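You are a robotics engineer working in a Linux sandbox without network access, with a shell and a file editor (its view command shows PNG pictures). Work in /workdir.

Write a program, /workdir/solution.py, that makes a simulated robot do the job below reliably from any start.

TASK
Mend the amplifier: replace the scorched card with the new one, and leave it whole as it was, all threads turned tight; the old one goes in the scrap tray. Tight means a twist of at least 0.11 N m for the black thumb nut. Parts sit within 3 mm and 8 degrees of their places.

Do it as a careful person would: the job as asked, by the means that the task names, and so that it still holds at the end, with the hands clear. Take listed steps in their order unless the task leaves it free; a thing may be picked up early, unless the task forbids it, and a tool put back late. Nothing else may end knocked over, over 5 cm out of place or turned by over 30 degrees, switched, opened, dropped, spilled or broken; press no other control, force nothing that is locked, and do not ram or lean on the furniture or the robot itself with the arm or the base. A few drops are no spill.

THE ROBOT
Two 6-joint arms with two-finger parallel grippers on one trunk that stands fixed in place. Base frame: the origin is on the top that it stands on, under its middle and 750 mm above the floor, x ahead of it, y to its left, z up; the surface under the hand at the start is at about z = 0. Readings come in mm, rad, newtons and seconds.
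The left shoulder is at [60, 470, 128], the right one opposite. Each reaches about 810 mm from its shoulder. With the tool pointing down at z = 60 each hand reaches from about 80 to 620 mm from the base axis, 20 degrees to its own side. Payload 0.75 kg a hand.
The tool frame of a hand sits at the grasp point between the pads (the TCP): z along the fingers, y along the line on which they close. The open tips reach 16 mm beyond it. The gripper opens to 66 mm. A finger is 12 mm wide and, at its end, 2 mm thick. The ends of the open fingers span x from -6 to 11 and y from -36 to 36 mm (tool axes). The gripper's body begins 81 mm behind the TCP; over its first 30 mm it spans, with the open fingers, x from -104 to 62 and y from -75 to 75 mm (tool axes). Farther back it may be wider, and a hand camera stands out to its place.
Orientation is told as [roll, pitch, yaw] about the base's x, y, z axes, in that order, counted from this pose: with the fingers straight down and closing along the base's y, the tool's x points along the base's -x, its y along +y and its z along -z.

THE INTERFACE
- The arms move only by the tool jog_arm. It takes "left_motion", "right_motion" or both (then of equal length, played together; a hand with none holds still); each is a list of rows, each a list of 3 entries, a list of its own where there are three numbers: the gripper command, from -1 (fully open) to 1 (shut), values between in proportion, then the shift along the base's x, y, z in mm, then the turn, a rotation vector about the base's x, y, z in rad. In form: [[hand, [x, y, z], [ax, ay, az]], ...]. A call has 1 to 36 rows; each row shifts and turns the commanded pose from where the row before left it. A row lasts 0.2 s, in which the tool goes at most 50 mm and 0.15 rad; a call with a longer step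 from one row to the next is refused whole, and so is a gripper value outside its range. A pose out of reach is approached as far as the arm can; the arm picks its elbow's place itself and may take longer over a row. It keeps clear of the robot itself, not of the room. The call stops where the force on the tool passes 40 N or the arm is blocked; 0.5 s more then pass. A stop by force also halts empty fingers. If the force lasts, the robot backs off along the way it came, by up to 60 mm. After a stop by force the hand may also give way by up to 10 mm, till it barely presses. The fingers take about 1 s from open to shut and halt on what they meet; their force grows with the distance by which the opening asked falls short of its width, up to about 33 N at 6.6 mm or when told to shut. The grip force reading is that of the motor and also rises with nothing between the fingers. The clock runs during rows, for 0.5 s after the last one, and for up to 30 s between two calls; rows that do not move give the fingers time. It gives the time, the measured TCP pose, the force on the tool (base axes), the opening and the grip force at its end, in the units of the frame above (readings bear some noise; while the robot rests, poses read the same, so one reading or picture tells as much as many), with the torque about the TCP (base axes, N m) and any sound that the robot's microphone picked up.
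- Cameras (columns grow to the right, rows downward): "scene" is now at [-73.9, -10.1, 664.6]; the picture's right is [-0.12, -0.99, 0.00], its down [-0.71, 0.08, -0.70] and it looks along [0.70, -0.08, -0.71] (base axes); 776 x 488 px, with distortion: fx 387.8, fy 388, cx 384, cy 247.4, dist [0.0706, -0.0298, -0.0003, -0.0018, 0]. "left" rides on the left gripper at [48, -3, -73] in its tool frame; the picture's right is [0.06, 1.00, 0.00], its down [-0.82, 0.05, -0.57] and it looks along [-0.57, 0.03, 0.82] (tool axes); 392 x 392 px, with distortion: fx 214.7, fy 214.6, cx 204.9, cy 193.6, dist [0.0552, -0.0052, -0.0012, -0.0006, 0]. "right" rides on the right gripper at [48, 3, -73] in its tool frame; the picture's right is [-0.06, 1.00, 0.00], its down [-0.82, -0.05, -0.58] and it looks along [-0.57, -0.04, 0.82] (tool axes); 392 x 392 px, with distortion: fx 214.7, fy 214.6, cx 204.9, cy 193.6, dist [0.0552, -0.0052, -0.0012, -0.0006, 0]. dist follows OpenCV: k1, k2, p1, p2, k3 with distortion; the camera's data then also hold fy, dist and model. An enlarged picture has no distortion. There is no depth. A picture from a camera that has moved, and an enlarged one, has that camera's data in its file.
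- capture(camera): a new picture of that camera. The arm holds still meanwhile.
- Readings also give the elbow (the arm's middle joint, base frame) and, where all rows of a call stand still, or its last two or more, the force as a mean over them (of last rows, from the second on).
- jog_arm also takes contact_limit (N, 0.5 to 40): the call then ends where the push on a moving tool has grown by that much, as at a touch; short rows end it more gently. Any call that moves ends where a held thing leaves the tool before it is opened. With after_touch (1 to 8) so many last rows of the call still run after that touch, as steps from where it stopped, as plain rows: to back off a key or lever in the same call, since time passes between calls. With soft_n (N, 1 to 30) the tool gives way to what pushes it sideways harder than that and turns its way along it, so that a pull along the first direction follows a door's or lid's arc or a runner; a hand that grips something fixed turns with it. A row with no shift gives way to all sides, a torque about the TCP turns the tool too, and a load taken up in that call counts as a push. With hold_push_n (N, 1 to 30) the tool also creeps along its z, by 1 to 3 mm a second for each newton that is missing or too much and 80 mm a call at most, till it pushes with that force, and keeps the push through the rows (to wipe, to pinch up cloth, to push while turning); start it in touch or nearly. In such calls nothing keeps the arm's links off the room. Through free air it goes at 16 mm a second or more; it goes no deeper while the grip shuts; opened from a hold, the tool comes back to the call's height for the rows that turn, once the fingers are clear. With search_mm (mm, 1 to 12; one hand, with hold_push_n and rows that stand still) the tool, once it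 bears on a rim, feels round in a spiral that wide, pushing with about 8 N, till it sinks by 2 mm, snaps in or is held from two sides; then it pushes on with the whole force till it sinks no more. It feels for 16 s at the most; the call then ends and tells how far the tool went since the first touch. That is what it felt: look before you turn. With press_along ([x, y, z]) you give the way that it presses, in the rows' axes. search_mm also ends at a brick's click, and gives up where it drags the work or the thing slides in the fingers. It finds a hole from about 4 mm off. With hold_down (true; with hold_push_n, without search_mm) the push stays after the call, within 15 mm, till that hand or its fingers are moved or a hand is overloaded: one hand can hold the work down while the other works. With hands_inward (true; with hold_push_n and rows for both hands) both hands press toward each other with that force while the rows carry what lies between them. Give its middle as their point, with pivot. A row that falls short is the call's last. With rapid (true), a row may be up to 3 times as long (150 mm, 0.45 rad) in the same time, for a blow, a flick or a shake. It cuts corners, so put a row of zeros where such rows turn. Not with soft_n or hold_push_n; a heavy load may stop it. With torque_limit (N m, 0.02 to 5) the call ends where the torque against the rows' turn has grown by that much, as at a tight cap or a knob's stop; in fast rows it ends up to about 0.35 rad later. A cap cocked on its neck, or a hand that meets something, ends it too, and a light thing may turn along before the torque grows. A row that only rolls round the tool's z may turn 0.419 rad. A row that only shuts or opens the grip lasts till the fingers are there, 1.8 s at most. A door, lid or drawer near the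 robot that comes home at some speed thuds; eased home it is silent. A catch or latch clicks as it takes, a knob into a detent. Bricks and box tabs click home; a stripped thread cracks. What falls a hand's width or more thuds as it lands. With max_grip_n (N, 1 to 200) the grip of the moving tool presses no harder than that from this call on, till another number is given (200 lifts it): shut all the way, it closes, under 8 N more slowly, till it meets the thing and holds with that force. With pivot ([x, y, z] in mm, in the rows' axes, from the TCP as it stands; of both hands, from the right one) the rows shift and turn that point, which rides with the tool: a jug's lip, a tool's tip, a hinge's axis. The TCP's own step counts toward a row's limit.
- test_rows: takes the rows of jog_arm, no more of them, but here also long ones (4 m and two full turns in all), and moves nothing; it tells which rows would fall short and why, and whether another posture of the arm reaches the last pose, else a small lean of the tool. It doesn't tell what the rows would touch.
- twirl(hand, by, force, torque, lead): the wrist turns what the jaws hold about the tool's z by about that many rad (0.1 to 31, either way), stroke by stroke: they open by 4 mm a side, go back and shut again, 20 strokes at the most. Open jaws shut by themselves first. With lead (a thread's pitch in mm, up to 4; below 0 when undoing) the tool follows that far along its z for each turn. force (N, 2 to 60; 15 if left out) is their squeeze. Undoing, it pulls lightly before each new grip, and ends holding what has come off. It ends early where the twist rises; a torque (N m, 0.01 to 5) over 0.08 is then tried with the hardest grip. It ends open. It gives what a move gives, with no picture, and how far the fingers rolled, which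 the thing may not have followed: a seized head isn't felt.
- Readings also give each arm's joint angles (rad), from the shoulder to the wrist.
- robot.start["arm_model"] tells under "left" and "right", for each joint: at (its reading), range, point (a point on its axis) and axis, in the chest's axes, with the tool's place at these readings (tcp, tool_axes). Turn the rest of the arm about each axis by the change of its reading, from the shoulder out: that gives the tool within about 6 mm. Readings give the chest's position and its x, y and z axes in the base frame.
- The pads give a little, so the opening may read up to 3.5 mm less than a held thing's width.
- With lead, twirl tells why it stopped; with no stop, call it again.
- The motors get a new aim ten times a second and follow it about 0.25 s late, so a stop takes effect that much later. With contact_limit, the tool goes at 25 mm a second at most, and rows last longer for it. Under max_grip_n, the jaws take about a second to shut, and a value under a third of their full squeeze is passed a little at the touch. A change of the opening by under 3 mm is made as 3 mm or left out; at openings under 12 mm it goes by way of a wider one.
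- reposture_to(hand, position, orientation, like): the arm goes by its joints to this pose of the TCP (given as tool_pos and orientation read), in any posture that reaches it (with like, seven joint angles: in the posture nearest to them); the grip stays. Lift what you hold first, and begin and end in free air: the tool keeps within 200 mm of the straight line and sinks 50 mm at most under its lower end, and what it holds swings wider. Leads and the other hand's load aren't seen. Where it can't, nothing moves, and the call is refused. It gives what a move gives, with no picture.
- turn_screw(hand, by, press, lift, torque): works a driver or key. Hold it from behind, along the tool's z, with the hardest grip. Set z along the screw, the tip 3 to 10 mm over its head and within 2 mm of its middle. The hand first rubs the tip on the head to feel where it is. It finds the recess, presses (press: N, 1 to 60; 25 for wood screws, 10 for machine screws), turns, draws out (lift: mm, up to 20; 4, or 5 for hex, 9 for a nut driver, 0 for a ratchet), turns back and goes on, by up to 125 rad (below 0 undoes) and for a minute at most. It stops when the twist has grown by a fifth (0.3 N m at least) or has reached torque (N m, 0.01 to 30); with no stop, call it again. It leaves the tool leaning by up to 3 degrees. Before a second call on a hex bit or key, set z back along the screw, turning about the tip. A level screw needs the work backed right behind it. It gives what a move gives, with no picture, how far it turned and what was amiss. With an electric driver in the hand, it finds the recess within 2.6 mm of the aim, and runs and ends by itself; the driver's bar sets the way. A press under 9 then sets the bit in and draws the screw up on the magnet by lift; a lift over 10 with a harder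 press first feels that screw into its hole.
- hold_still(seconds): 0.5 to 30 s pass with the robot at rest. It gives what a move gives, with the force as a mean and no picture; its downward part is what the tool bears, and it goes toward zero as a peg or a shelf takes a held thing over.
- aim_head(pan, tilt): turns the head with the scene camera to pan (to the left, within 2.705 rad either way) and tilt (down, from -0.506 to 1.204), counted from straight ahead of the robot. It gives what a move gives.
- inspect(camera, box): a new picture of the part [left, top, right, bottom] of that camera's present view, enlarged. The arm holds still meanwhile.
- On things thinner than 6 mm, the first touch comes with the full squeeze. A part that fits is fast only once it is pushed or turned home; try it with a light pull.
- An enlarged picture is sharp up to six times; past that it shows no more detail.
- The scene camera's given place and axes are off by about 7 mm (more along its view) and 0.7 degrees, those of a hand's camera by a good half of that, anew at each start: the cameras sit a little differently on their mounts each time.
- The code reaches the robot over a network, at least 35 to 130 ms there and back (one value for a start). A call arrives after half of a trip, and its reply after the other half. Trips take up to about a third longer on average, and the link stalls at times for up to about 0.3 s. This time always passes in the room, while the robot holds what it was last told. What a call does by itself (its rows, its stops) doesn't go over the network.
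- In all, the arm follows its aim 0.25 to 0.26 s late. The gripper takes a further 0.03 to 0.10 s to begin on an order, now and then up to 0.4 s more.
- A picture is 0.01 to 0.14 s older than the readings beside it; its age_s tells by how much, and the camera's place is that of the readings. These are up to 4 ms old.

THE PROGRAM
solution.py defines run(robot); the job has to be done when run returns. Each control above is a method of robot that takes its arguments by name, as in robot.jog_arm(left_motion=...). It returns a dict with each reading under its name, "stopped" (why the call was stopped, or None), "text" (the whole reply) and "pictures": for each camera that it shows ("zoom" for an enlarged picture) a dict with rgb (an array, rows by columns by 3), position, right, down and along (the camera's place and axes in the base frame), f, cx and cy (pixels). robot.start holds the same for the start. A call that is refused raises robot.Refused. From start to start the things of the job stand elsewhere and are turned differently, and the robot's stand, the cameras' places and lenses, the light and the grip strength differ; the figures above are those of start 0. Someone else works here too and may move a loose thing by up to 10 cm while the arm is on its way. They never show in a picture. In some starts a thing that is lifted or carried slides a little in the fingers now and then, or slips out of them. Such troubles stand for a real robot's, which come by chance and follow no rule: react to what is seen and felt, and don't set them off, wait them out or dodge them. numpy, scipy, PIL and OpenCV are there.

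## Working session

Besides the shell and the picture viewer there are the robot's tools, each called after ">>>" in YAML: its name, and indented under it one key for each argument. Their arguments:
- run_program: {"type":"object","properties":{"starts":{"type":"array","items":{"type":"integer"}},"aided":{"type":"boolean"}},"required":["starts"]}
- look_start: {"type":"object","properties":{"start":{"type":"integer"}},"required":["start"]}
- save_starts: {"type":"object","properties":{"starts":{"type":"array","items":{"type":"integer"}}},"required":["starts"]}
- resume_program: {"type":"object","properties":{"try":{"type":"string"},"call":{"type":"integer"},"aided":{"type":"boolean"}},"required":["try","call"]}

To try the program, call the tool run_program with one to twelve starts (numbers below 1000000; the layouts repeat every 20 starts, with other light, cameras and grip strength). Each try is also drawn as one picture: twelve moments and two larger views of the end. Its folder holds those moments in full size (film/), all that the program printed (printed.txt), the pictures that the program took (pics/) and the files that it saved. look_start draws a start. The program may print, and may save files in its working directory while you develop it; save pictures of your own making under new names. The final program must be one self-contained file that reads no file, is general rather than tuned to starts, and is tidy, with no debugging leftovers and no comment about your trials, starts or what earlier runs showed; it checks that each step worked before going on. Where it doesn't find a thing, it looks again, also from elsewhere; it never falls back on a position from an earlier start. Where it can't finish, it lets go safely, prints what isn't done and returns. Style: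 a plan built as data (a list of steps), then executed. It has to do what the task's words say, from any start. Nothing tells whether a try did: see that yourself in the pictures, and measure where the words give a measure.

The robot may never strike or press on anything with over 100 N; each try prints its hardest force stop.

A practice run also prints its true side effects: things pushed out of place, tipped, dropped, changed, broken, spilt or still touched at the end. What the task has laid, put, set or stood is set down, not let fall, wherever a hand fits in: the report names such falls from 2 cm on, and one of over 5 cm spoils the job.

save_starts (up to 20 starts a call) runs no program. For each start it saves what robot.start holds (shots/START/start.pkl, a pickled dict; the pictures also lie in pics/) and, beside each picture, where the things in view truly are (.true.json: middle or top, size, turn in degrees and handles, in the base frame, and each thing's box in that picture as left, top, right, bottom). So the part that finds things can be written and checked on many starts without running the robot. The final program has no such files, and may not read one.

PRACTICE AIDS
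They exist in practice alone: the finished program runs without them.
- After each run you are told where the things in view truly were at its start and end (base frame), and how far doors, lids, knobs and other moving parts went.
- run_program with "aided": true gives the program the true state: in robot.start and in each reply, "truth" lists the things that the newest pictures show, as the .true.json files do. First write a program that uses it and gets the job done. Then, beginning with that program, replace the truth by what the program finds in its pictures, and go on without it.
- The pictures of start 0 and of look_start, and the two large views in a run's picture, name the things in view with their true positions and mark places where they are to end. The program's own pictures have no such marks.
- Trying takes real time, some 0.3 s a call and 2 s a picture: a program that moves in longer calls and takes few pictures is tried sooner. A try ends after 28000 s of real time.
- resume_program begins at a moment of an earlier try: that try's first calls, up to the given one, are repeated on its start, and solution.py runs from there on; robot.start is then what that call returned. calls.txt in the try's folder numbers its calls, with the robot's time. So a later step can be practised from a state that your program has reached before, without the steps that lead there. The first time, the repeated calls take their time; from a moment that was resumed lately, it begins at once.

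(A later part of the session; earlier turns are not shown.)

```bash
cd /workdir && cat src/40_arm* src/50_parts*
```

```text
# ---------------------------------------------------------------------- arms

JOINTS = [0, 1, 3, 4, 5, 6]
WEIGHT = np.array([[0, -15.3, -9.4, 2, 0.6, 0], [0, -5.2, 0, 0, 0, 0]]) * 1e-3
FRICTION = np.array([[4.7, 10.9, 6.5, 2.7, 3, 4.7], [0, 2.7, 0, 0, 0, 0]]) * 1e-3
JITTER = np.array([1.3, 2, 2.2, 1.8, 2.2, 2]) * 1e-3  # by which a joint that moves lands off
STIFFNESS = np.array([240, 190, 190, 50, 45, 30]) * 1e3   # of each joint, in N mm a rad
WRIST_END = 2.925                                     # the last joint's reach either way
PADS = frame((1.8, 0, 0))                             # the true TCP, from the last joint's axis
FINE = (0.5, 0.5, 0.8, 0.012, 0.012, 0.012)
FAIR = (0.9, 0.9, 1.1, 0.018, 0.018, 0.025)


class Trouble(Exception):
    """A step has not worked as it should."""


class Link:
    """The robot, its newest readings and the sounds that it has heard."""

    def __init__(self, robot):
        self.robot, self.readings, self.heard = robot, robot.start, ""

    def call(self, control, **arguments):
        reply = getattr(self.robot, control)(**arguments)
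        if "time_s" in reply:
            self.readings = reply
            self.heard += str(reply.get("heard") or "")
        return reply

    def view(self, camera, box=None):
        if box is None:
            return View(self.call("capture", camera=camera)["pictures"][camera])
        box = [int(round(edge)) for edge in box]
        return View(self.call("inspect", camera=camera, box=box)["pictures"]["zoom"])


class Chain:
    """Kinematics of one arm. The last joint counts as a roll about the tool's z."""

    def __init__(self, model, chest):
        axes = Rotation.from_matrix(np.array(model["tool_axes"]).T).as_matrix()
        self.tool = frame(np.array(model["tcp"]) + chest, axes)
        self.signs = np.r_[np.ones(5), np.sign(np.dot(model["axis"][6], axes[:, 2]))]
        self.zero = np.array(model["at"])[JOINTS] * self.signs
        self.points = np.array(model["point"])[JOINTS] + chest
        self.axes = np.array(model["axis"])[JOINTS] * self.signs[:, None]
        self.axes /= norm(self.axes)[:, None]
        self.limits = np.array(model["range"])[JOINTS]

    def forward(self, joints):
        """The tool's pose and its Jacobian."""
        pose, axes, points = np.eye(4), [], []
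        for axis, point, angle in zip(self.axes, self.points, joints - self.zero):
            axes.append(pose[:3, :3] @ axis)
            points.append(carry(pose, point))
            step = turn(axis * angle)
            pose = pose @ frame(point - step @ point, step)
        pose = pose @ self.tool
        return pose, np.vstack([np.cross(axes, pose[:3, 3] - np.array(points)).T, np.array(axes).T])

    def inverse(self, goal, joints):
        """The joint angles, near the given ones, that bring the tool to the goal."""
        joints, lever = np.array(joints, float), np.array([1, 1, 1, 200, 200, 200])
        for _ in range(40):
            pose, jacobian = self.forward(joints)
            miss = np.r_[goal[:3, 3] - pose[:3, 3], turn_of(goal @ inv(pose))] * lever
            if norm(miss) < 0.01:
                break
            jacobian = jacobian * lever[:, None]
            step = np.linalg.solve(jacobian.T @ jacobian + 20 * np.eye(6), jacobian.T @ miss)
            joints += step / max(1, abs(step).max() / 0.4)
        return joints

    def posture(self, goal):
        """The joint angles for a goal, with the elbow up and the wrist not flipped."""
        joints = self.zero.copy()
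        for _ in range(2):
            joints[5] += yaw_of(inv(self.forward(joints)[0]) @ goal)
            joints = self.inverse(goal, joints)
        joints[5] = wrap(joints[5])
        return joints

    def slack(self, goal):
        """How far, in rad, the goal keeps the arm from stretched out and the wrist from its ends."""
        joints = self.posture(goal)
        if norm(self.forward(joints)[0][:3, 3] - goal[:3, 3]) > 0.5:
            return -1.0, -1.0
        return min(joints[2] - 0.55, 2.1 - joints[4]), WRIST_END - abs(joints[5])


class Arm:
    """One arm. Poses are true ones: the readings, corrected by what its camera has shown."""

    def __init__(self, link, side):
        self.link, self.side, self.sign = link, side, 1 if side == "left" else -1
        start = link.robot.start
        self.chain = Chain(start["arm_model"][side], np.array(start["chest position"]))
        self.home = pointing_down((230, self.sign * 450, 190))
        self.lens = View(start["pictures"][side])
        self.mount = inv(self.reading) @ self.lens.pose
        self.twist, self.shift = np.eye(3), np.zeros(3)
        self.command, self.grip, self.busy = self.reading, -1.0, False
        self.weight, self.friction = WEIGHT.copy(), FRICTION.copy()

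    def read(self, name):
        return np.array(self.link.readings[f"{self.side}_{name}"])

    @property
    def reading(self):
        axes = Rotation.from_euler("xyz", self.read("orientation")).as_matrix() @ FINGERS_DOWN
        return frame(self.read("tool_pos"), axes)

    @property
    def pose(self):
        return self.as_true(self.reading)

    @property
    def joints(self):
        return self.chain.inverse(self.reading, self.read("joint angles")[JOINTS] * self.chain.signs)

    @property
    def gap(self):
        return float(self.read("finger_gap"))

    def as_true(self, reading):
        return frame(reading[:3, 3] + self.shift, self.twist @ reading[:3, :3]) @ PADS

    def as_read(self, pose):
        pose = pose @ inv(PADS)
        return frame(pose[:3, 3] - self.shift, self.twist.T @ pose[:3, :3])

    def correct(self, pose):
        """Takes note of where the tool truly is."""
        pose = pose @ inv(PADS)
        self.twist = pose[:3, :3] @ self.reading[:3, :3].T
        self.shift = pose[:3, 3] - self.reading[:3, 3]

    def lag(self, joints):
        """By how much the arm's weight, and by how much friction, holds each joint back."""
        radius = norm(self.chain.forward(joints)[0][:2, 3] - self.chain.points[0, :2])
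        terms = np.array([1, (radius - 400) / 100])
        return terms @ self.weight, np.maximum(terms @ self.friction, 0.001)

    def order(self, joints, way=0):
        """The command that holds the joints there, or brings them there moving that way."""
        sag, band = self.lag(joints)
        return self.chain.forward(joints + sag + way * band)[0]

    def learn(self, before, way):
        """Adapts the lag to how the joints have followed a move through free air."""
        joints = self.joints
        sag, band = self.lag(joints)
        strain = self.chain.inverse(self.command, joints) - joints - sag
        moved = way * (joints - before) > 0.0015
        way = np.where(moved, way, np.sign(strain))
        excess = np.clip(strain - way * band, -0.008, 0.008) * (moved | (abs(strain) > band))
        self.weight[0] += 0.35 * excess
        self.friction[0] += 0.25 * excess * way

    def rows(self, *commands):
        """Rows that lead through the commands, none longer than a row may be."""
        rows = []
        for command in commands:
            shift, swing = command[:3, 3] - self.command[:3, 3], turn_of(command @ inv(self.command))
            parts = int(max(norm(shift) / 48, norm(swing) / 0.147)) + 1
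            rows += [[self.grip, (shift / parts).tolist(), (swing / parts).tolist()]] * parts
            self.command = command
        return rows

    def gripping(self, gap):
        """The row that opens or shuts the fingers."""
        self.grip = float(np.clip(1 - gap / 33, -1, 1))
        return self.rows(self.command)

    def turning_wrist(self, angle):
        """The rows that bring the last joint to an angle, with the others at ease."""
        return self.easing() + self.rolling(angle - self.joints[5])

    def rolling(self, angle, rate=0.418):
        """The rows that turn the last joint alone."""
        count = int(abs(angle) / rate) + 1
        self.command = self.command @ spin(Z * angle)
        return [[self.grip, [0, 0, 0], (self.command[:3, 2] * angle / count).tolist()]] * count

    def send(self, rows, **options):
        for first in range(0, len(rows), 36):
            reply = self.link.call("jog_arm", **{f"{self.side}_motion": rows[first:first + 36]},
                                   **options)
            if reply["stopped"]:
                self.command = self.order(self.joints)
                return reply["stopped"]
        return None

    def glide(self, rows):
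        """Sends rows that nothing should stop."""
        stopped = self.send(rows)
        if stopped:
            raise Trouble(stopped)

    def reposture(self, pose):
        """Goes to a pose through free air, and so learns the command anew."""
        joints = self.chain.posture(self.as_read(pose))
        command = self.order(joints)
        angles = Rotation.from_matrix(command[:3, :3] @ FINGERS_DOWN).as_euler("xyz")
        self.link.call("reposture_to", hand=self.side, position=command[:3, 3].tolist(),
                       orientation=angles.tolist(),
                       like=np.insert(joints * self.chain.signs, 2, 0).tolist())
        self.command = command

    def slack(self, goal):
        return self.chain.slack(self.as_read(goal))

    def check_reach(self, goal):
        if self.slack(goal)[0] < -0.2:
            raise Trouble("a place is out of reach")

    def reachable(self, goal):
        """The goal, leant toward the shoulder and drawn nearer to it as far as need be."""
        out = (goal[:3, 3] - self.chain.points[0]) * [1, 1, 0]
        out /= norm(out)
        for step in range(40):
            pose = frame(goal[:3, 3] - out * 10 * max(step - 8, 0),
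                         turn(np.cross(out, Z) * 0.05 * min(step, 8)) @ goal[:3, :3])
            if self.slack(pose)[0] >= 0:
                return pose
        raise Trouble("a place is out of reach")

    def line(self, joints, goal, pace):
        """Rows for a straight line with each joint's friction allowed for, and how it ends."""
        start, end = self.chain.forward(joints)[0], self.as_read(goal)
        shift, swing = end[:3, 3] - start[:3, 3], turn_of(end @ inv(start))
        count = int(max(norm(shift) / pace, norm(swing) / 0.12)) + 1
        rows = []
        for part in np.arange(1, count + 1) / count:
            ahead = self.chain.inverse(frame(start[:3, 3] + shift * part,
                                             turn(swing * part) @ start[:3, :3]), joints)
            way = np.sign(ahead - joints) * (abs(ahead - joints) * count > 0.003)
            rows += self.rows(self.order(ahead, way))
            joints = ahead
        return rows, joints, way

    def move(self, goal, pace=25.0, free=True):
        """A straight line at about pace mm a row."""
        self.check_reach(goal)
        before = self.joints
        rows, _, way = self.line(before, goal, pace)
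        self.glide(rows + self.rows(self.command))
        if free:
            self.learn(before, way)

    def push(self, goal, force):
        """Strains the joints so that the tool, held up at the goal, pushes with a force."""
        joints = self.chain.inverse(self.as_read(goal), self.joints)
        jacobian, force = self.chain.forward(joints)[1], self.twist.T @ force
        way = np.linalg.solve(jacobian, np.r_[force / norm(force), 0, 0, 0])
        command = self.order(joints + jacobian[:3].T @ force / STIFFNESS,
                             np.sign(way) * (abs(way) > 3e-4))
        self.glide(self.rows(command, command))

    def rub(self, force):
        """Pushes down with a force while the wrist wiggles the tool in a widening spiral."""
        self.push(self.pose, -Z * force)
        joints = self.chain.inverse(self.command, self.joints)
        spiral = [(0.008 + 0.001 * k) * np.array([0, 0, 0, np.cos(k), np.sin(k), np.sin(1.6 * k)])
                  for k in range(19)]
        self.glide(self.rows(*[self.chain.forward(joints + wiggle)[0] for wiggle in spiral],
                             self.command))

    def travel(self, goal, height):
        """Up to a height, across with the wrist turned the way that is open, and down."""
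        self.check_reach(goal)
        joints, rows = self.joints, []
        above = self.reachable(at_height(goal, max(height, goal[2, 3])))
        if self.pose[2, 3] < height - 3:
            rows, joints, _ = self.line(joints, self.reachable(at_height(self.pose, height)), 30)
        angle = self.chain.posture(self.as_read(above))[5] - joints[5]
        if abs(angle) > 1.0:
            rows += self.rolling(angle)
            joints = joints + np.eye(6)[5] * angle
        across, joints, way = self.line(joints, above, 42)
        rows, before = rows + across, self.joints
        if goal[2, 3] < height - 3:
            rows += self.rows(self.command)
            before, (down, _, way) = joints, self.line(joints, goal, 22)
            rows += down
        self.glide(rows + self.rows(self.command))
        self.learn(before, way)

    def settle(self, goal, tolerance=FINE, tries=8):
        """Nudges as few joints as will do until the tool is within tolerance of the goal."""
        end, scale = self.as_read(goal), 1 / np.array(tolerance)
        for attempt in range(tries + 1):
            reading, joints = self.reading, self.joints
            miss = scale * np.r_[end[:3, 3] - reading[:3, 3], turn_of(end @ inv(reading))]
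            if miss @ miss < 2 or attempt == tries:
                return miss @ miss
            jacobian, choices = self.chain.forward(joints)[1] * scale[:, None], []
            for used in list(itertools.product((0, 1), repeat=6))[1:]:
                columns = jacobian * used
                step = np.linalg.lstsq(columns, miss, rcond=None)[0] * used
                choices.append((np.sum((miss - columns @ step) ** 2)
                                + np.sum((columns * JITTER) ** 2) / 2, step))
            step = np.clip(min(choices, key=lambda choice: choice[0])[1], -0.06, 0.06)
            self.glide(self.rows(*[self.order(joints + step, np.sign(step))] * 2))
            self.learn(joints, np.sign(step))

    def easing(self):
        """The row that takes the strain off the joints."""
        return self.rows(self.order(self.joints))

    def jaws(self, gap):
        """Opens or shuts the fingers with the joints at ease."""
        self.send(self.easing() + self.gripping(gap))

    def view(self, point=None, radius=None):
        """A picture of the hand's camera, whole or round a point, with the fingers masked."""
        eye = self.pose @ self.mount
        box = None if point is None else self.lens.box_around(carry(inv(eye), point), radius)
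        view = self.link.view(self.side, box)
        view.pose = eye
        for side in (-1, 1):
            corners = finger_corners(self.gap, side)
            outline = [*corners, corners[-1] + side * 90 * Y, corners[0] + side * 90 * Y]
            view.hide(carry(inv(self.mount), outline), round(view.focal[0] / 90))
        return view

    def calibrate(self):
        """Finds the camera's place on the hand from the fingertips; returns whether they show."""
        self.jaws(30)
        view = self.link.view(self.side, (130, 105, 280, 255))
        fit = locate([view], finger_shape(self.gap), inv(self.mount),
                     (4.5, 4.5, 4.5, 0.003, 0.003, 0.003), (0, 0, 10))
        if fit.share > 0.6:
            self.mount = inv(fit.pose)
        return fit.share > 0.6




# --------------------------------------------------------------------- parts

NUTS = ("front left nut", "rear left nut", "front right nut", "rear right nut")


class Grip(NamedTuple):
    pose: np.ndarray              # of the tool, in the part's frame
    width: float                  # the fingers' gap on the part
    makeshift: bool = False       # it only serves to fetch the part from an awkward place


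@dataclass(eq=False)
class Part:
    """A thing of the job: how it is seen, held and seated, and where it is now."""
    name: str
    look: Look
    grips: list                   # the one for its seat comes first
    opening: float = 0            # the gap with which the fingers go round it
    turns: tuple = (0,)           # turns about its z that make no difference to it
    seat: np.ndarray = None       # its pose in the amplifier's frame
    lead: float = 0               # how far above its seat it first touches
    spots: tuple = ()             # places to put it aside at, from the amplifier, for a left hand
    room: tuple = ()              # half the size of the free patch that it needs there
    side: str = None              # the hand that deals with it
    seated: bool = False
    rise: float = 0               # how far above its seat it stands on its thread
    place: np.ndarray = None      # where its hand last knew it to stand loose, as read
    grip: Grip = None             # how its hand has taken it
    held: np.ndarray = None       # its pose in the tool's frame

    @property
    def period(self):
        """The least turn about its z that makes no difference to it."""
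        return self.turns[1] if self.turns[1:] else 2 * np.pi

    @property
    def stand(self):
        """Its pose in the amplifier's frame while it is seated."""
        return shifted(self.seat, Z * self.rise)


def pinch(height, yaw=0.0, pitch=0.0, depth=0.0, ahead=2.5):
    """A tool pose that has a point of its pads, at a depth beyond the TCP, over the origin."""
    return pointing_down((0, 0, height), yaw, pitch) @ frame((-ahead, 0, -depth))


def make_parts():
    half_turn, quarter_turns = (0, np.pi), (0, np.pi / 2, -np.pi / 2)
    upright = dict(grips=[Grip(pinch(40, -np.pi / 2, 0.3), 17)], opening=44,
                   seat=frame((0, -28, 12)), lead=8, side="right")
    nut_grips = [Grip(pinch(19, ahead=0), 20.7),
                 *[Grip(pinch(9.5, 0, pitch, 10), 20.7, True) for pitch in (0.5, -0.5)]]
    card_grips = [Grip(pinch(16 + 2.5 * abs(pitch), yaw, pitch, 12), width, pitch != 0 or width < 30)
                  for pitch in (0, 0.3, -0.3, 0.6, -0.6)
                  for yaw, width in ((0, 30.7), (np.pi, 30.7), (np.pi / 2, 24), (-np.pi / 2, 24))]
    parts = [
        Part(name, Look(NUT, "dark", (0, 0, 10), 11, 8, 0, 14, 0.004), nut_grips, 36, quarter_turns,
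             frame((*stud, 66)), 8, [(-116, y, 5) for y in range(30, 400, 60)], (13, 24), seated=True)
        for name, stud in zip(NUTS, STUDS)]
    parts += [
        Part("lid", Look(LID, "blue", (0, 0, 3), 80, 50, np.pi / 2, 60), [Grip(pinch(25), 13.5)], 36,
             half_turn, frame((0, 0, 63)), 11,
             [(-240, 170, 0), (-240, 110, 0), (-70, 230, 5), (-70, 310, 5)], (70, 100), seated=True),
        Part("bar", Look(BAR, "yellow", (0, 0, 8), 14, 30, np.pi / 2, 40, 0.01),
             [Grip(pinch(19, -np.pi / 2, 0.3), 11.7)], 36, half_turn, frame((0, -28, 51)), 9,
             [(x, y, 5) for y in (190, 310) for x in (-60, -110)], (22, 58), "right", True),
        Part("scorched card", Look(CARD_BODY, "dark", (0, 0, 20), 20, 20, np.pi, 40), **upright,
             seated=True),
        Part("new card", Look(CARD_TOP, "green", (0, 0, 38), 20, 10, np.pi, 40, 0.04), **upright),
        Part("lying card", Look(LYING_CARD, "striped", (0, 0, 17), 11, 10, np.pi, 60, 0.06, (np.pi,)),
             card_grips, 52, spots=[(x, y, 5) for y in (200, 290) for x in (-60, 0)], room=(45, 45),
             side="left"),
        Part("transformer", None, [Grip(pinch(0, np.pi / 2, 0.6, 16, -2.6), 0)],
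             seat=frame((0, 51, 43.7)), side="left"),
        Part("scrap tray", Look(SCRAP_TRAY, "red", (0, 0, 12), 50, 45, 0.6, 45), upright["grips"],
             turns=half_turn, side="right")]
    return {part.name: part for part in parts}
```

```bash
cd /workdir && cat src/60_job*
```

```text
# ----------------------------------------------------------------------- job

TRAVEL = 130                                  # the TCP's height on its way from place to place
STROKE = 2 * WRIST_END
PITCH = 0.8 / (2 * np.pi)                     # of the studs' thread, in mm a rad
TIGHT = 0.14                                  # the growth in twist that ends the tightening
THREAD = 5.0                                  # how far a nut rises until it is free
HANDOVER = frame((200, 0, 150), turn(Z * np.pi / 2) @ turn(-Y * np.pi / 4)) @ frame((0, 0, -30))
PATCHES = [(20, 190), (190, 60), (20, 400), (-200, 170), (20, -100), (-200, -100), (190, 300)]
LOOKOUTS = [(130, 50), (130, -70), (80, 200), (-70, 190), (0, 340), (-140, 40), (-140, -90),
            (-240, 170)]
PROBES = [(0, 0), (1.4, 0), (-1.4, 0), (0, 1.4), (0, -1.4)]


class Hands:
    """What the robot knows of the bench, and the moves that the steps have in common."""

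    def __init__(self, robot):
        self.link = Link(robot)
        self.arms = {side: Arm(self.link, side) for side in ("left", "right")}
        self.parts = make_parts()
        self.amp = None           # the amplifier's pose
        self.head = None          # a picture of the scene camera, with its true pose

    def amplifier(self):
        """The amplifier's shape as it is now."""
        closed = self.parts["lid"].seated
        shape = Shape() if closed else CASE
        for part in self.parts.values():
            if part.seated and closed == (part.seat[2, 3] > 60):
                shape = shape.plus(part.look.shape, part.stand)
        return shape

    def overview(self, point=None, radius=None):
        """A picture of the scene camera, whole or round a point."""
        eye = self.head.pose
        box = None if point is None else self.head.box_around(carry(inv(eye), point), radius)
        view = self.link.view("scene", box)
        view.pose = eye
        return view

    def relocate(self):
        """Looks with the scene camera where the amplifier is now; returns whether it is seen."""
        view = self.overview(self.amp[:3, 3], 230)
        fit = locate([view], self.amplifier(), inv(view.pose) @ self.amp,
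                     (50, 50, 2, 0.01, 0.01, 0.2), (0, 0, 60))
        if fit.share > 0.5:
            pose = view.pose @ fit.pose
            self.amp = flat(*pose[:2, 3], 0, yaw_of(pose))
        return fit.share > 0.5

    def hand_view(self, arm, point=None, radius=None, of=None):
        """A picture of a hand's camera, which knows what the hand's load hides."""
        view = arm.view(point, radius)
        view.solids = [(inv(arm.mount) @ part.held, part.look.shape.boxes)
                       for part in self.parts.values()
                       if part.side == arm.side and part.held is not None and part is not of]
        return view

    def fix(self, arm, doubt=4):
        """Corrects the arm's pose by where its camera sees the amplifier."""
        view = self.hand_view(arm)
        pivot = carry(inv(self.amp), at_height(arm.pose, 65)[:3, 3])
        fit = locate([view], self.amplifier(), inv(view.pose) @ self.amp,
                     (doubt, doubt, 2 + doubt / 3, 0.04, 0.04, 0.04), pivot)
        if fit.share < 0.4 or fit.matched < 40:
            raise Trouble("the amplifier isn't where it was")
        arm.correct(self.amp @ inv(fit.pose) @ inv(arm.mount))

    def sight(self, part, pose, across, up):
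        """The part's pose as its hand sees it, near a given one."""
        look = part.look
        size = norm(look.shape.arrays[0] - look.blob).max()
        view = self.hand_view(self.arms[part.side], carry(pose, look.blob), size + 12, part)
        doubt = (across, across, up, look.tilt, look.tilt, min(look.swing + 0.004, 0.04))
        fit, *twins = [locate([view], look.shape, inv(view.pose) @ pose @ spin(Z * angle), doubt,
                              look.blob) for angle in (0, *look.twins)]
        fit = max([fit] + [twin for twin in twins if twin.score > 1.08 * fit.score],
                  key=lambda fit: fit.score)
        if not is_good(fit, look):
            raise Trouble(f"the {part.name} isn't seen where it should be")
        return view.pose @ fit.pose

    def gauge(self, part):
        """Measures how the part sits in the hand."""
        self.check_hold(part)
        tool = self.arms[part.side].pose
        part.held = inv(tool) @ self.sight(part, tool @ part.held, 2, 2)

    def holds(self, part):
        return part.held is not None and abs(self.arms[part.side].gap - part.grip.width) < 2.5

    def check_hold(self, part):
        if not self.holds(part):
            raise Trouble(f"the {part.name} isn't in the hand")

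    def go_home(self, arm):
        if not arm.busy and norm(arm.pose[:3, 3] - arm.home[:3, 3]) > 40:
            arm.travel(arm.home, TRAVEL + 20)

    def arm_for(self, part):
        """The part's arm, with the other one out of its way."""
        if part.side is None:
            part.side = "left" if (self.amp @ part.seat)[1, 3] > 0 else "right"
        self.go_home(self.arms["right" if part.side == "left" else "left"])
        return self.arms[part.side]

    def awkwardness(self, part, tool):
        """How badly a tool pose on the part suits the arm's reach and the amplifier's bulk."""
        arm, half = self.arms[part.side], part.opening / 2
        outline = [(x, side * y, z) for side in (-1, 1) for x, y, z in (
            (-6, half + 3, 16), (11, half + 3, 16), (-10, half + 12, -5), (14, half + 12, -5),
            (-12, half + 20, -25), (17, half + 20, -25), (-20, half + 32, -50), (20, half + 32, -50),
            (-104, 75, -81), (62, 75, -81), (-104, 0, -81), (62, 0, -60))]
        slack = min(*arm.slack(tool), *arm.slack(backed(tool, 28)))
        inside = np.min([72, 99, 78] - abs(carry(inv(self.amp) @ tool, outline)), axis=1)
        outward = tool[:3, 0] @ (arm.chain.points[0] - tool[:3, 3]) / 600
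        return 20 * (slack < 0) - 4 * min(slack, 0.3) + np.maximum(inside, 0).sum() + 0.3 * outward

    def best_grip(self, part, pose):
        """The part's pose, turned as makes no difference to it, and the handiest grip on it."""
        choices = []
        for grip, angle in itertools.product(part.grips, part.turns):
            turned = pose @ spin(Z * angle)
            choices.append((self.awkwardness(part, turned @ grip.pose) + abs(angle) + 3 * grip.makeshift
                            + 6 * lean_of(grip.pose @ frame(axes=FINGERS_DOWN)), turned, grip))
        return min(choices, key=lambda choice: choice[0])[1:]

    def nearest_grip(self, part, pose):
        """The grip on the part that the hand is lined up with."""
        seen = inv(self.arms[part.side].pose) @ pose
        return min(part.grips, key=lambda grip: norm(turn_of(seen @ grip.pose)))

    def is_at_amplifier(self, pose):
        return np.all(abs((inv(self.amp) @ pose)[:2, 3]) < (70, 100))

    def loose(self, part, view, near, radius):
        """The poses at which a picture shows the part, rather than one of its like."""
        taken = [self.amp @ other.seat if other.seated else self.arms[other.side].as_true(other.place)
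                 for other in self.parts.values() if other.name in NUTS and other is not part
                 and part.name in NUTS]
        return [pose for pose in recognise(view, part.look, near, radius, 6 if taken else 4)
                if self.is_at_amplifier(pose) == (near[2, 3] > 25)
                and all(norm(pose[:2, 3] - other[:2, 3]) > 19 for other in taken)]

    def hints(self, part):
        """Poses near which a loose part may stand, the likeliest first."""
        arm = self.arms[part.side]
        if part.place is not None:
            last = arm.as_true(part.place)
            yield last
            if self.is_at_amplifier(last):
                yield from self.loose(part, self.hand_view(arm), at_height(last, 4), 160)[:1]
        for x, y in PATCHES:
            self.go_home(arm)
            patch = self.amp @ frame((x, arm.sign * y, 4))
            yield from self.loose(part, self.overview(patch[:3, 3], 170), patch, 170)[:1]
        for x, y in LOOKOUTS:
            patch = self.amp @ frame((x, arm.sign * y, 4))
            arm.travel(arm.reachable(pointing_down(patch[:3, 3] + (-10, 0, TRAVEL + 30))), TRAVEL + 30)
            yield from self.loose(part, self.hand_view(arm), patch, 130)[:1]

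    def find(self, part):
        """Brings the part's hand over it, wherever it stands loose, and returns its pose."""
        arm = self.arm_for(part)
        for pose in self.hints(part):
            for _ in range(3):
                hint, grip = self.best_grip(part, pose)
                tool = hint @ grip.pose
                way = max(TRAVEL + part.look.size - 10 - tool[2, 3], 70) / -tool[2, 2]
                arm.travel(arm.reachable(backed(tool, way)), TRAVEL)
                view = self.hand_view(arm, carry(hint, part.look.blob), 100 + part.look.size)
                poses = self.loose(part, view, hint, 120)
                if not poses:
                    break
                pose = min(poses, key=lambda found: norm(found[:2, 3] - hint[:2, 3]) // 20)
                part.place, miss = arm.as_read(pose), difference(hint, pose)
                if norm(miss[:2]) < 25 and abs(wrap(miss[5], part.period)) < 0.4:
                    return pose
        raise Trouble(f"the {part.name} is nowhere to be seen")

    def close_on(self, part, pose, grip):
        """Goes the last way to a grip on the part and shuts the fingers."""
        arm = self.arms[part.side]
        arm.move(pose @ grip.pose, 7)
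        arm.settle(pose @ grip.pose, FAIR)
        arm.jaws(0)
        part.grip, part.held = grip, inv(arm.pose) @ pose
        self.check_hold(part)

    def let_go(self, part):
        """Opens the fingers and draws them clear."""
        arm = self.arms[part.side]
        arm.jaws(part.opening)
        part.held = None
        arm.move(shifted(arm.pose, Z * 20), 10)

    def pick_up(self, part):
        """The arm that holds the loose part; picks it up if it is not in the hand."""
        arm = self.arm_for(part)
        if not self.holds(part):
            part.held = None
            arm.jaws(part.opening)
            pose, grip = self.best_grip(part, self.find(part))
            arm.travel(backed(pose @ grip.pose, 28), TRAVEL)
            pose = self.sight(part, pose, 4, 2)
            arm.move(backed(pose @ self.nearest_grip(part, pose).pose, 12), 8)
            pose = self.sight(part, pose, 2, 1)
            self.close_on(part, pose, self.nearest_grip(part, pose))
            arm.move(backed(arm.pose, 26), 7, free=False)
            self.gauge(part)
        return arm

    def hold(self, part):
        """The arm that holds the loose part in a grip that is fit for work."""
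        self.pick_up(part)
        if part.grip.makeshift:
            self.put_aside(part)
        return self.pick_up(part)

    def over_seat(self, part, goal):
        """Brings the part's hand just over a pose at the amplifier, looking as it comes down."""
        arm = self.arm_for(part)
        arm.travel(at_height(goal, TRAVEL), TRAVEL)
        self.fix(arm, 8)
        arm.move(goal, 15)
        self.fix(arm)
        return arm

    def grasp(self, part, wrist=None):
        """Takes hold of a seated part; of a nut, with the wrist at an angle."""
        seat, grip = shifted(self.amp @ part.seat, Z * part.rise / 2), part.grips[0]
        self.arm_for(part).jaws(part.opening)
        arm = self.over_seat(part, shifted(seat @ grip.pose, Z * 18))
        if wrist is not None:
            arm.glide(arm.turning_wrist(wrist))
            seat = flat(*seat[:3, 3], heading(arm.pose))
        self.close_on(part, seat, grip)
        return arm

    def rises(self, arm, lift, pace=4):
        """Lifts the hand a little; whether it has followed or is held back."""
        start = arm.pose
        for extra in (0, 2):
            arm.move(shifted(start, Z * (lift + extra)), pace, free=False)
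            if arm.pose[2, 3] - start[2, 3] > max(lift / 2, lift - 6):
                return True
        return False

    def set_down(self, part, spot):
        """Lowers the held part onto a spot until that bears it, and lets go."""
        arm, goal = self.arms[part.side], spot @ inv(part.held)
        if norm(arm.pose[:2, 3] - goal[:2, 3]) > 15:
            arm.travel(shifted(goal, Z * 14), TRAVEL)
        else:
            arm.move(shifted(goal, Z * 14), 15)
        self.check_hold(part)
        for depth in (4, 8, 12, 16):
            arm.move(shifted(goal, -Z * depth), 4, free=False)
            if arm.pose[2, 3] > goal[2, 3] - depth + 2.5:
                break
        part.place = arm.as_read(arm.pose @ part.held)
        self.let_go(part)

    def put_aside(self, part):
        """Sees to it that the part stands loose, away from the amplifier."""
        if not self.holds(part) and not self.is_at_amplifier(self.find(part)):
            return
        arm, view = self.pick_up(part), self.overview()
        for x, y, z in part.spots:
            spot = self.amp @ frame((x, arm.sign * y, z))
            if is_plain(view, spot, *part.room):
                turns = part.turns if len(part.turns) > 1 else np.arange(-1, 3) * np.pi / 2
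                angle = min(turns, key=lambda angle: abs(angle) + self.awkwardness(
                    part, spot @ spin(Z * angle) @ inv(part.held)))
                self.set_down(part, spot @ spin(Z * angle))
                self.sight(part, arm.as_true(part.place), 3, 1)
                return
        raise Trouble(f"there is no room for the {part.name}")

    def height(self, part):
        """How far the held part is above its seat."""
        return (self.arms[part.side].pose @ part.held)[2, 3] - part.seat[2, 3]

    def aim(self, part, height, probe=(0, 0)):
        """The tool pose that has the held part so far over its seat."""
        return shifted(self.amp @ part.seat, (*probe, height)) @ inv(part.held)

    def engage(self, part):
        """Lowers the held part onto its pins or into its socket; returns where it went in."""
        arm = self.arms[part.side]
        for probe in PROBES:
            above = self.aim(part, part.lead + 2, probe)
            arm.move(above, 5)
            arm.settle(above, FINE)
            arm.move(self.aim(part, part.lead - 7, probe), 2.5, free=False)
            if self.height(part) > part.lead - 4:
                arm.rub(6)
            if self.height(part) < part.lead - 4:
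                return probe
            self.rises(arm, 5)
        raise Trouble(f"the {part.name} doesn't go onto its seat")

    def check_seat(self, part, tolerance):
        """Looks whether the part, let go of, is down on its seat."""
        seat = self.amp @ part.seat
        if self.sight(part, seat, 0.8, 4)[2, 3] - seat[2, 3] > tolerance:
            raise Trouble(f"the {part.name} stands too high")


class Job(Hands):
    """The steps. Each can be begun again after a trouble."""

    def get_ready(self):
        for arm in self.arms.values():
            arm.reposture(arm.home)
        look = Look(self.amplifier(), "blue", (0, 0, 66), 80, 50, np.pi / 2, 120)
        for pan in (0, 0.4, -0.4):
            self.link.call("aim_head", pan=pan, tilt=0.95)
            self.head, ahead = self.link.view("scene"), flat(340, 450 * pan, 0)
            poses = recognise(self.overview(ahead[:3, 3], 260), look, ahead, 220, up=8)
            if poses:
                break
        else:
            raise Trouble("the amplifier is nowhere to be seen")
        self.amp = flat(*poses[0][:2, 3], 0, yaw_of(poses[0]))
        self.head.pose = self.amp @ inv(poses[0]) @ self.head.pose
        for arm in self.arms.values():
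            for x, y in ((-120, 320), (-180, 260), (-60, 360)):
                arm.travel(pointing_down(carry(self.amp, (x, arm.sign * y, 150))), 150)
                if arm.calibrate():
                    break
            else:
                raise Trouble("the fingertips don't stand out in the picture")
            arm.travel(pointing_down(carry(self.amp, (-30, arm.sign * 70, 160))), 160)
            self.fix(arm, 16)
            self.go_home(arm)

    def unscrew(self, nut):
        if not nut.seated:
            return
        arm = self.grasp(nut, WRIST_END)
        rows = arm.rolling(-1, 0.12) + arm.rolling(1 - STROKE)
        while nut.rise < 2 * THREAD:
            arm.glide(rows)
            self.check_hold(nut)
            nut.rise += PITCH * STROKE
            if nut.rise > THREAD:
                nut.held = inv(arm.pose) @ flat(*(self.amp @ nut.seat)[:2, 3], nut.seat[2, 3] + THREAD,
                                                heading(arm.pose))
                if self.rises(arm, 5):
                    nut.seated = False
                    self.rises(arm, 10)
                    return
                arm.glide(arm.turning_wrist(-WRIST_END))
            rows = (arm.gripping(31) + arm.rows(shifted(arm.command, Z * PITCH * STROKE))
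                    + arm.rolling(STROKE) + arm.gripping(0) + arm.rolling(-STROKE))
        raise Trouble(f"the {nut.name} doesn't come off")

    def lift_off(self, part):
        if part.seated:
            arm = self.grasp(part)
            part.seated = False
            if not self.rises(arm, part.lead + 8):
                part.seated = True
                raise Trouble(f"the {part.name} doesn't come off")
            self.check_hold(part)

    def pull_out(self, card):
        """The left hand holds the amplifier down by its transformer while the right one pulls."""
        rest = self.parts["transformer"]
        goal = self.amp @ rest.seat @ rest.grips[0].pose
        self.arm_for(rest).jaws(0)
        helper = self.over_seat(rest, shifted(goal, Z * 12))
        helper.move(shifted(goal, -Z * 4), 4, free=False)
        helper.push(helper.pose, -Z * 22)
        helper.busy = True
        arm = self.grasp(card)
        start = arm.pose
        for force in range(3, 31, 2):
            arm.push(at_height(start, arm.pose[2, 3] + 0.5), Z * force)
            if self.height(card) > card.lead:
                break
        self.check_hold(card)
        self.fix(arm)
        if self.height(card) < card.lead - 3:
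            raise Trouble("the card doesn't come out of its socket")
        card.seated = helper.busy = False
        arm.move(self.aim(card, max(45, self.height(card))), 8, free=False)
        helper.move(shifted(helper.pose, (0, 10, 30)), 8, free=False)

    def scrap(self, card):
        arm, tray = self.pick_up(card), self.parts["scrap tray"]
        pose = self.best_grip(tray, self.find(tray))[0]
        arm.travel(flat(*pose[:2, 3], 50, yaw_of(pose)) @ inv(card.held), TRAVEL)
        pose = self.sight(tray, pose, 5, 2)
        self.set_down(card, flat(*pose[:2, 3], 9, yaw_of(pose)))
        arm.move(shifted(arm.pose, Z * 40))
        view = arm.view()
        floor = view.project(carry(inv(view.pose), grid(pose @ frame((0, 0, 12)), 40, 52, 2)))
        dark = (sample(view.tone("red", 1), floor) < 25) & (sample(view.hidden, floor) < 0.5)
        if dark.sum() < 100:
            raise Trouble("the scorched card isn't in the scrap tray")

    def hand_over(self, card):
        """The left hand picks the new card up by its back, and the right takes it by its top."""
        lying, taker = self.parts["lying card"], self.arms[card.side]
        giver = self.hold(lying)
        giver.travel(HANDOVER @ inv(lying.held @ LYING), 160)
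        self.gauge(lying)
        pose = giver.pose @ lying.held @ LYING
        taker.jaws(card.opening)
        taker.travel(backed(pose @ card.grips[0].pose, 45), 190)
        pose = self.sight(card, pose, 5, 4)
        taker.move(backed(pose @ card.grips[0].pose, 20), 10)
        pose = self.sight(card, pose, 2, 2)
        self.close_on(card, pose, card.grips[0])
        giver.jaws(66)
        lying.held = None
        giver.move(backed(giver.pose, 70))
        self.gauge(card)

    def plug_in(self, card):
        if not self.holds(card):
            card.held = None
            self.hand_over(card)
        arm = self.over_seat(card, self.aim(card, card.lead + 12))
        self.gauge(card)
        arm.move(self.aim(card, card.lead + 3), 8)
        self.fix(arm)
        self.link.heard = ""
        self.engage(card)
        for force in range(5, 31, 2):
            arm.push(shifted(arm.pose, -Z * 0.5), -Z * force)
            if "snap" in self.link.heard:
                break
        else:
            if self.rises(arm, 5):
                raise Trouble("the card doesn't snap home")
        card.seated = True
        self.let_go(card)
        self.check_seat(card, 2)

    def put_on(self, part):
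        """Lowers the bar onto its pins or the lid onto its studs."""
        arm = self.arm_for(part)
        if part.name == "lid":
            if self.holds(part):
                self.put_aside(part)
            self.over_seat(part, shifted(self.amp @ part.seat @ part.grips[0].pose, Z * 13))
            self.hold(part)
            arm.travel(self.aim(part, part.lead + 6), TRAVEL)
        else:
            self.hold(part)
            self.over_seat(part, self.aim(part, part.lead + 5))
        self.gauge(part)
        arm.move(self.aim(part, -4, self.engage(part)), 3, free=False)
        if self.height(part) > 2.5:
            raise Trouble(f"the {part.name} doesn't go all the way down")
        part.seated = True
        self.let_go(part)
        self.check_seat(part, 3)

    def start_thread(self, nut):
        if nut.seated:
            return
        self.hold(nut)
        arm = self.over_seat(nut, self.aim(nut, nut.lead + 8))
        self.gauge(nut)
        stud = (self.amp @ nut.seat)[:3, 3]
        for probe in 1.5 * np.array(PROBES):
            arm.glide(arm.turning_wrist(-WRIST_END))
            above = pointing_down(stud + (*probe, nut.lead + 1.5), heading(arm.pose))
            above = above @ frame(-nut.held[:3, 3])
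            arm.move(above, 5)
            arm.settle(above, FINE)
            arm.move(shifted(above, -Z * 8), 3, free=False)
            arm.glide(arm.rolling(WRIST_END - arm.joints[5]))
            if not self.rises(arm, 5):
                nut.seated, nut.rise = True, THREAD - PITCH * STROKE
                self.let_go(nut)
                return
        raise Trouble(f"the {nut.name} doesn't take the thread")

    def tighten(self, nut):
        """Runs the nut down, slowly near its seat, and makes sure of a stop with a fresh grip."""
        arm = self.grasp(nut, -WRIST_END)
        while nut.rise > -THREAD / 2:
            start = arm.joints[5]
            rate = 0.418 if nut.rise > PITCH * STROKE else 0.17
            stopped = arm.send(arm.rolling(WRIST_END - start, rate), torque_limit=0.06)
            nut.rise -= PITCH * (arm.joints[5] - start)
            if stopped:
                arm.glide(arm.easing() + arm.gripping(31) + arm.rolling(-arm.joints[5])
                          + arm.gripping(0) + arm.rolling(-0.8, 0.12))
                self.check_hold(nut)
                stopped = arm.send(arm.rolling(2.4, 0.15), torque_limit=TIGHT)
                nut.rise -= PITCH * arm.joints[5]
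                if stopped and "torque" in stopped:
                    break
            arm.glide(arm.gripping(31) + arm.rolling(-WRIST_END - arm.joints[5]) + arm.gripping(0))
            self.check_hold(nut)
        else:
            raise Trouble(f"the {nut.name} doesn't get tight")
        if nut.rise > THREAD / 3:
            raise Trouble(f"the {nut.name} jams before it is down")
        nut.rise = 0
        self.let_go(nut)
        arm.reposture(at_height(self.amp @ nut.seat @ nut.grips[0].pose, 112))
        self.fix(arm)
        self.check_seat(nut, THREAD)

    def stand_clear(self):
        for arm in self.arms.values():
            self.go_home(arm)
        if not self.relocate():
            raise Trouble("the amplifier doesn't look whole")

    def recover(self):
        """Takes the hands out of the work, with what they hold loose, and looks afresh."""
        loads = {}
        for part in self.parts.values():
            if self.holds(part) and not part.seated:
                loads[part.side], part.grip = part, part.grip._replace(makeshift=True)
            elif part.held is not None:
                self.note_loss(part)
        for arm in sorted(self.arms.values(), key=lambda arm: (arm.side in loads, arm.busy)):
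            arm.busy = False
            if arm.side not in loads:
                arm.jaws(max(arm.gap + 8, 36) if arm.grip > 0 else arm.gap)
                arm.move(arm.reachable(backed(arm.pose, 25)), 8, free=False)
            arm.move(arm.reachable(at_height(arm.pose, max(arm.pose[2, 3], TRAVEL + 20))), 15,
                     free=False)
            self.go_home(arm)
            arm.reposture(arm.home)
        if self.amp is not None:
            self.relocate()

    def note_loss(self, part):
        """Takes note that the part is no longer held, and of where it has most likely come down."""
        arm = self.arms[part.side]
        pose, part.held = arm.pose @ part.held, None
        level = part.seat[2, 3] if part.seat is not None and self.is_at_amplifier(pose) else 4
        part.place = arm.as_read(flat(*pose[:2, 3], level, yaw_of(pose)))

    def give_up(self):
        """Sets down what the hands hold, and takes them out of the work."""
        self.recover()
        for part in self.parts.values():
            if self.holds(part):
                arm = self.arms[part.side]
                self.set_down(part, self.amp @ frame((-70, arm.sign * 310, 5)))
                self.go_home(arm)
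```

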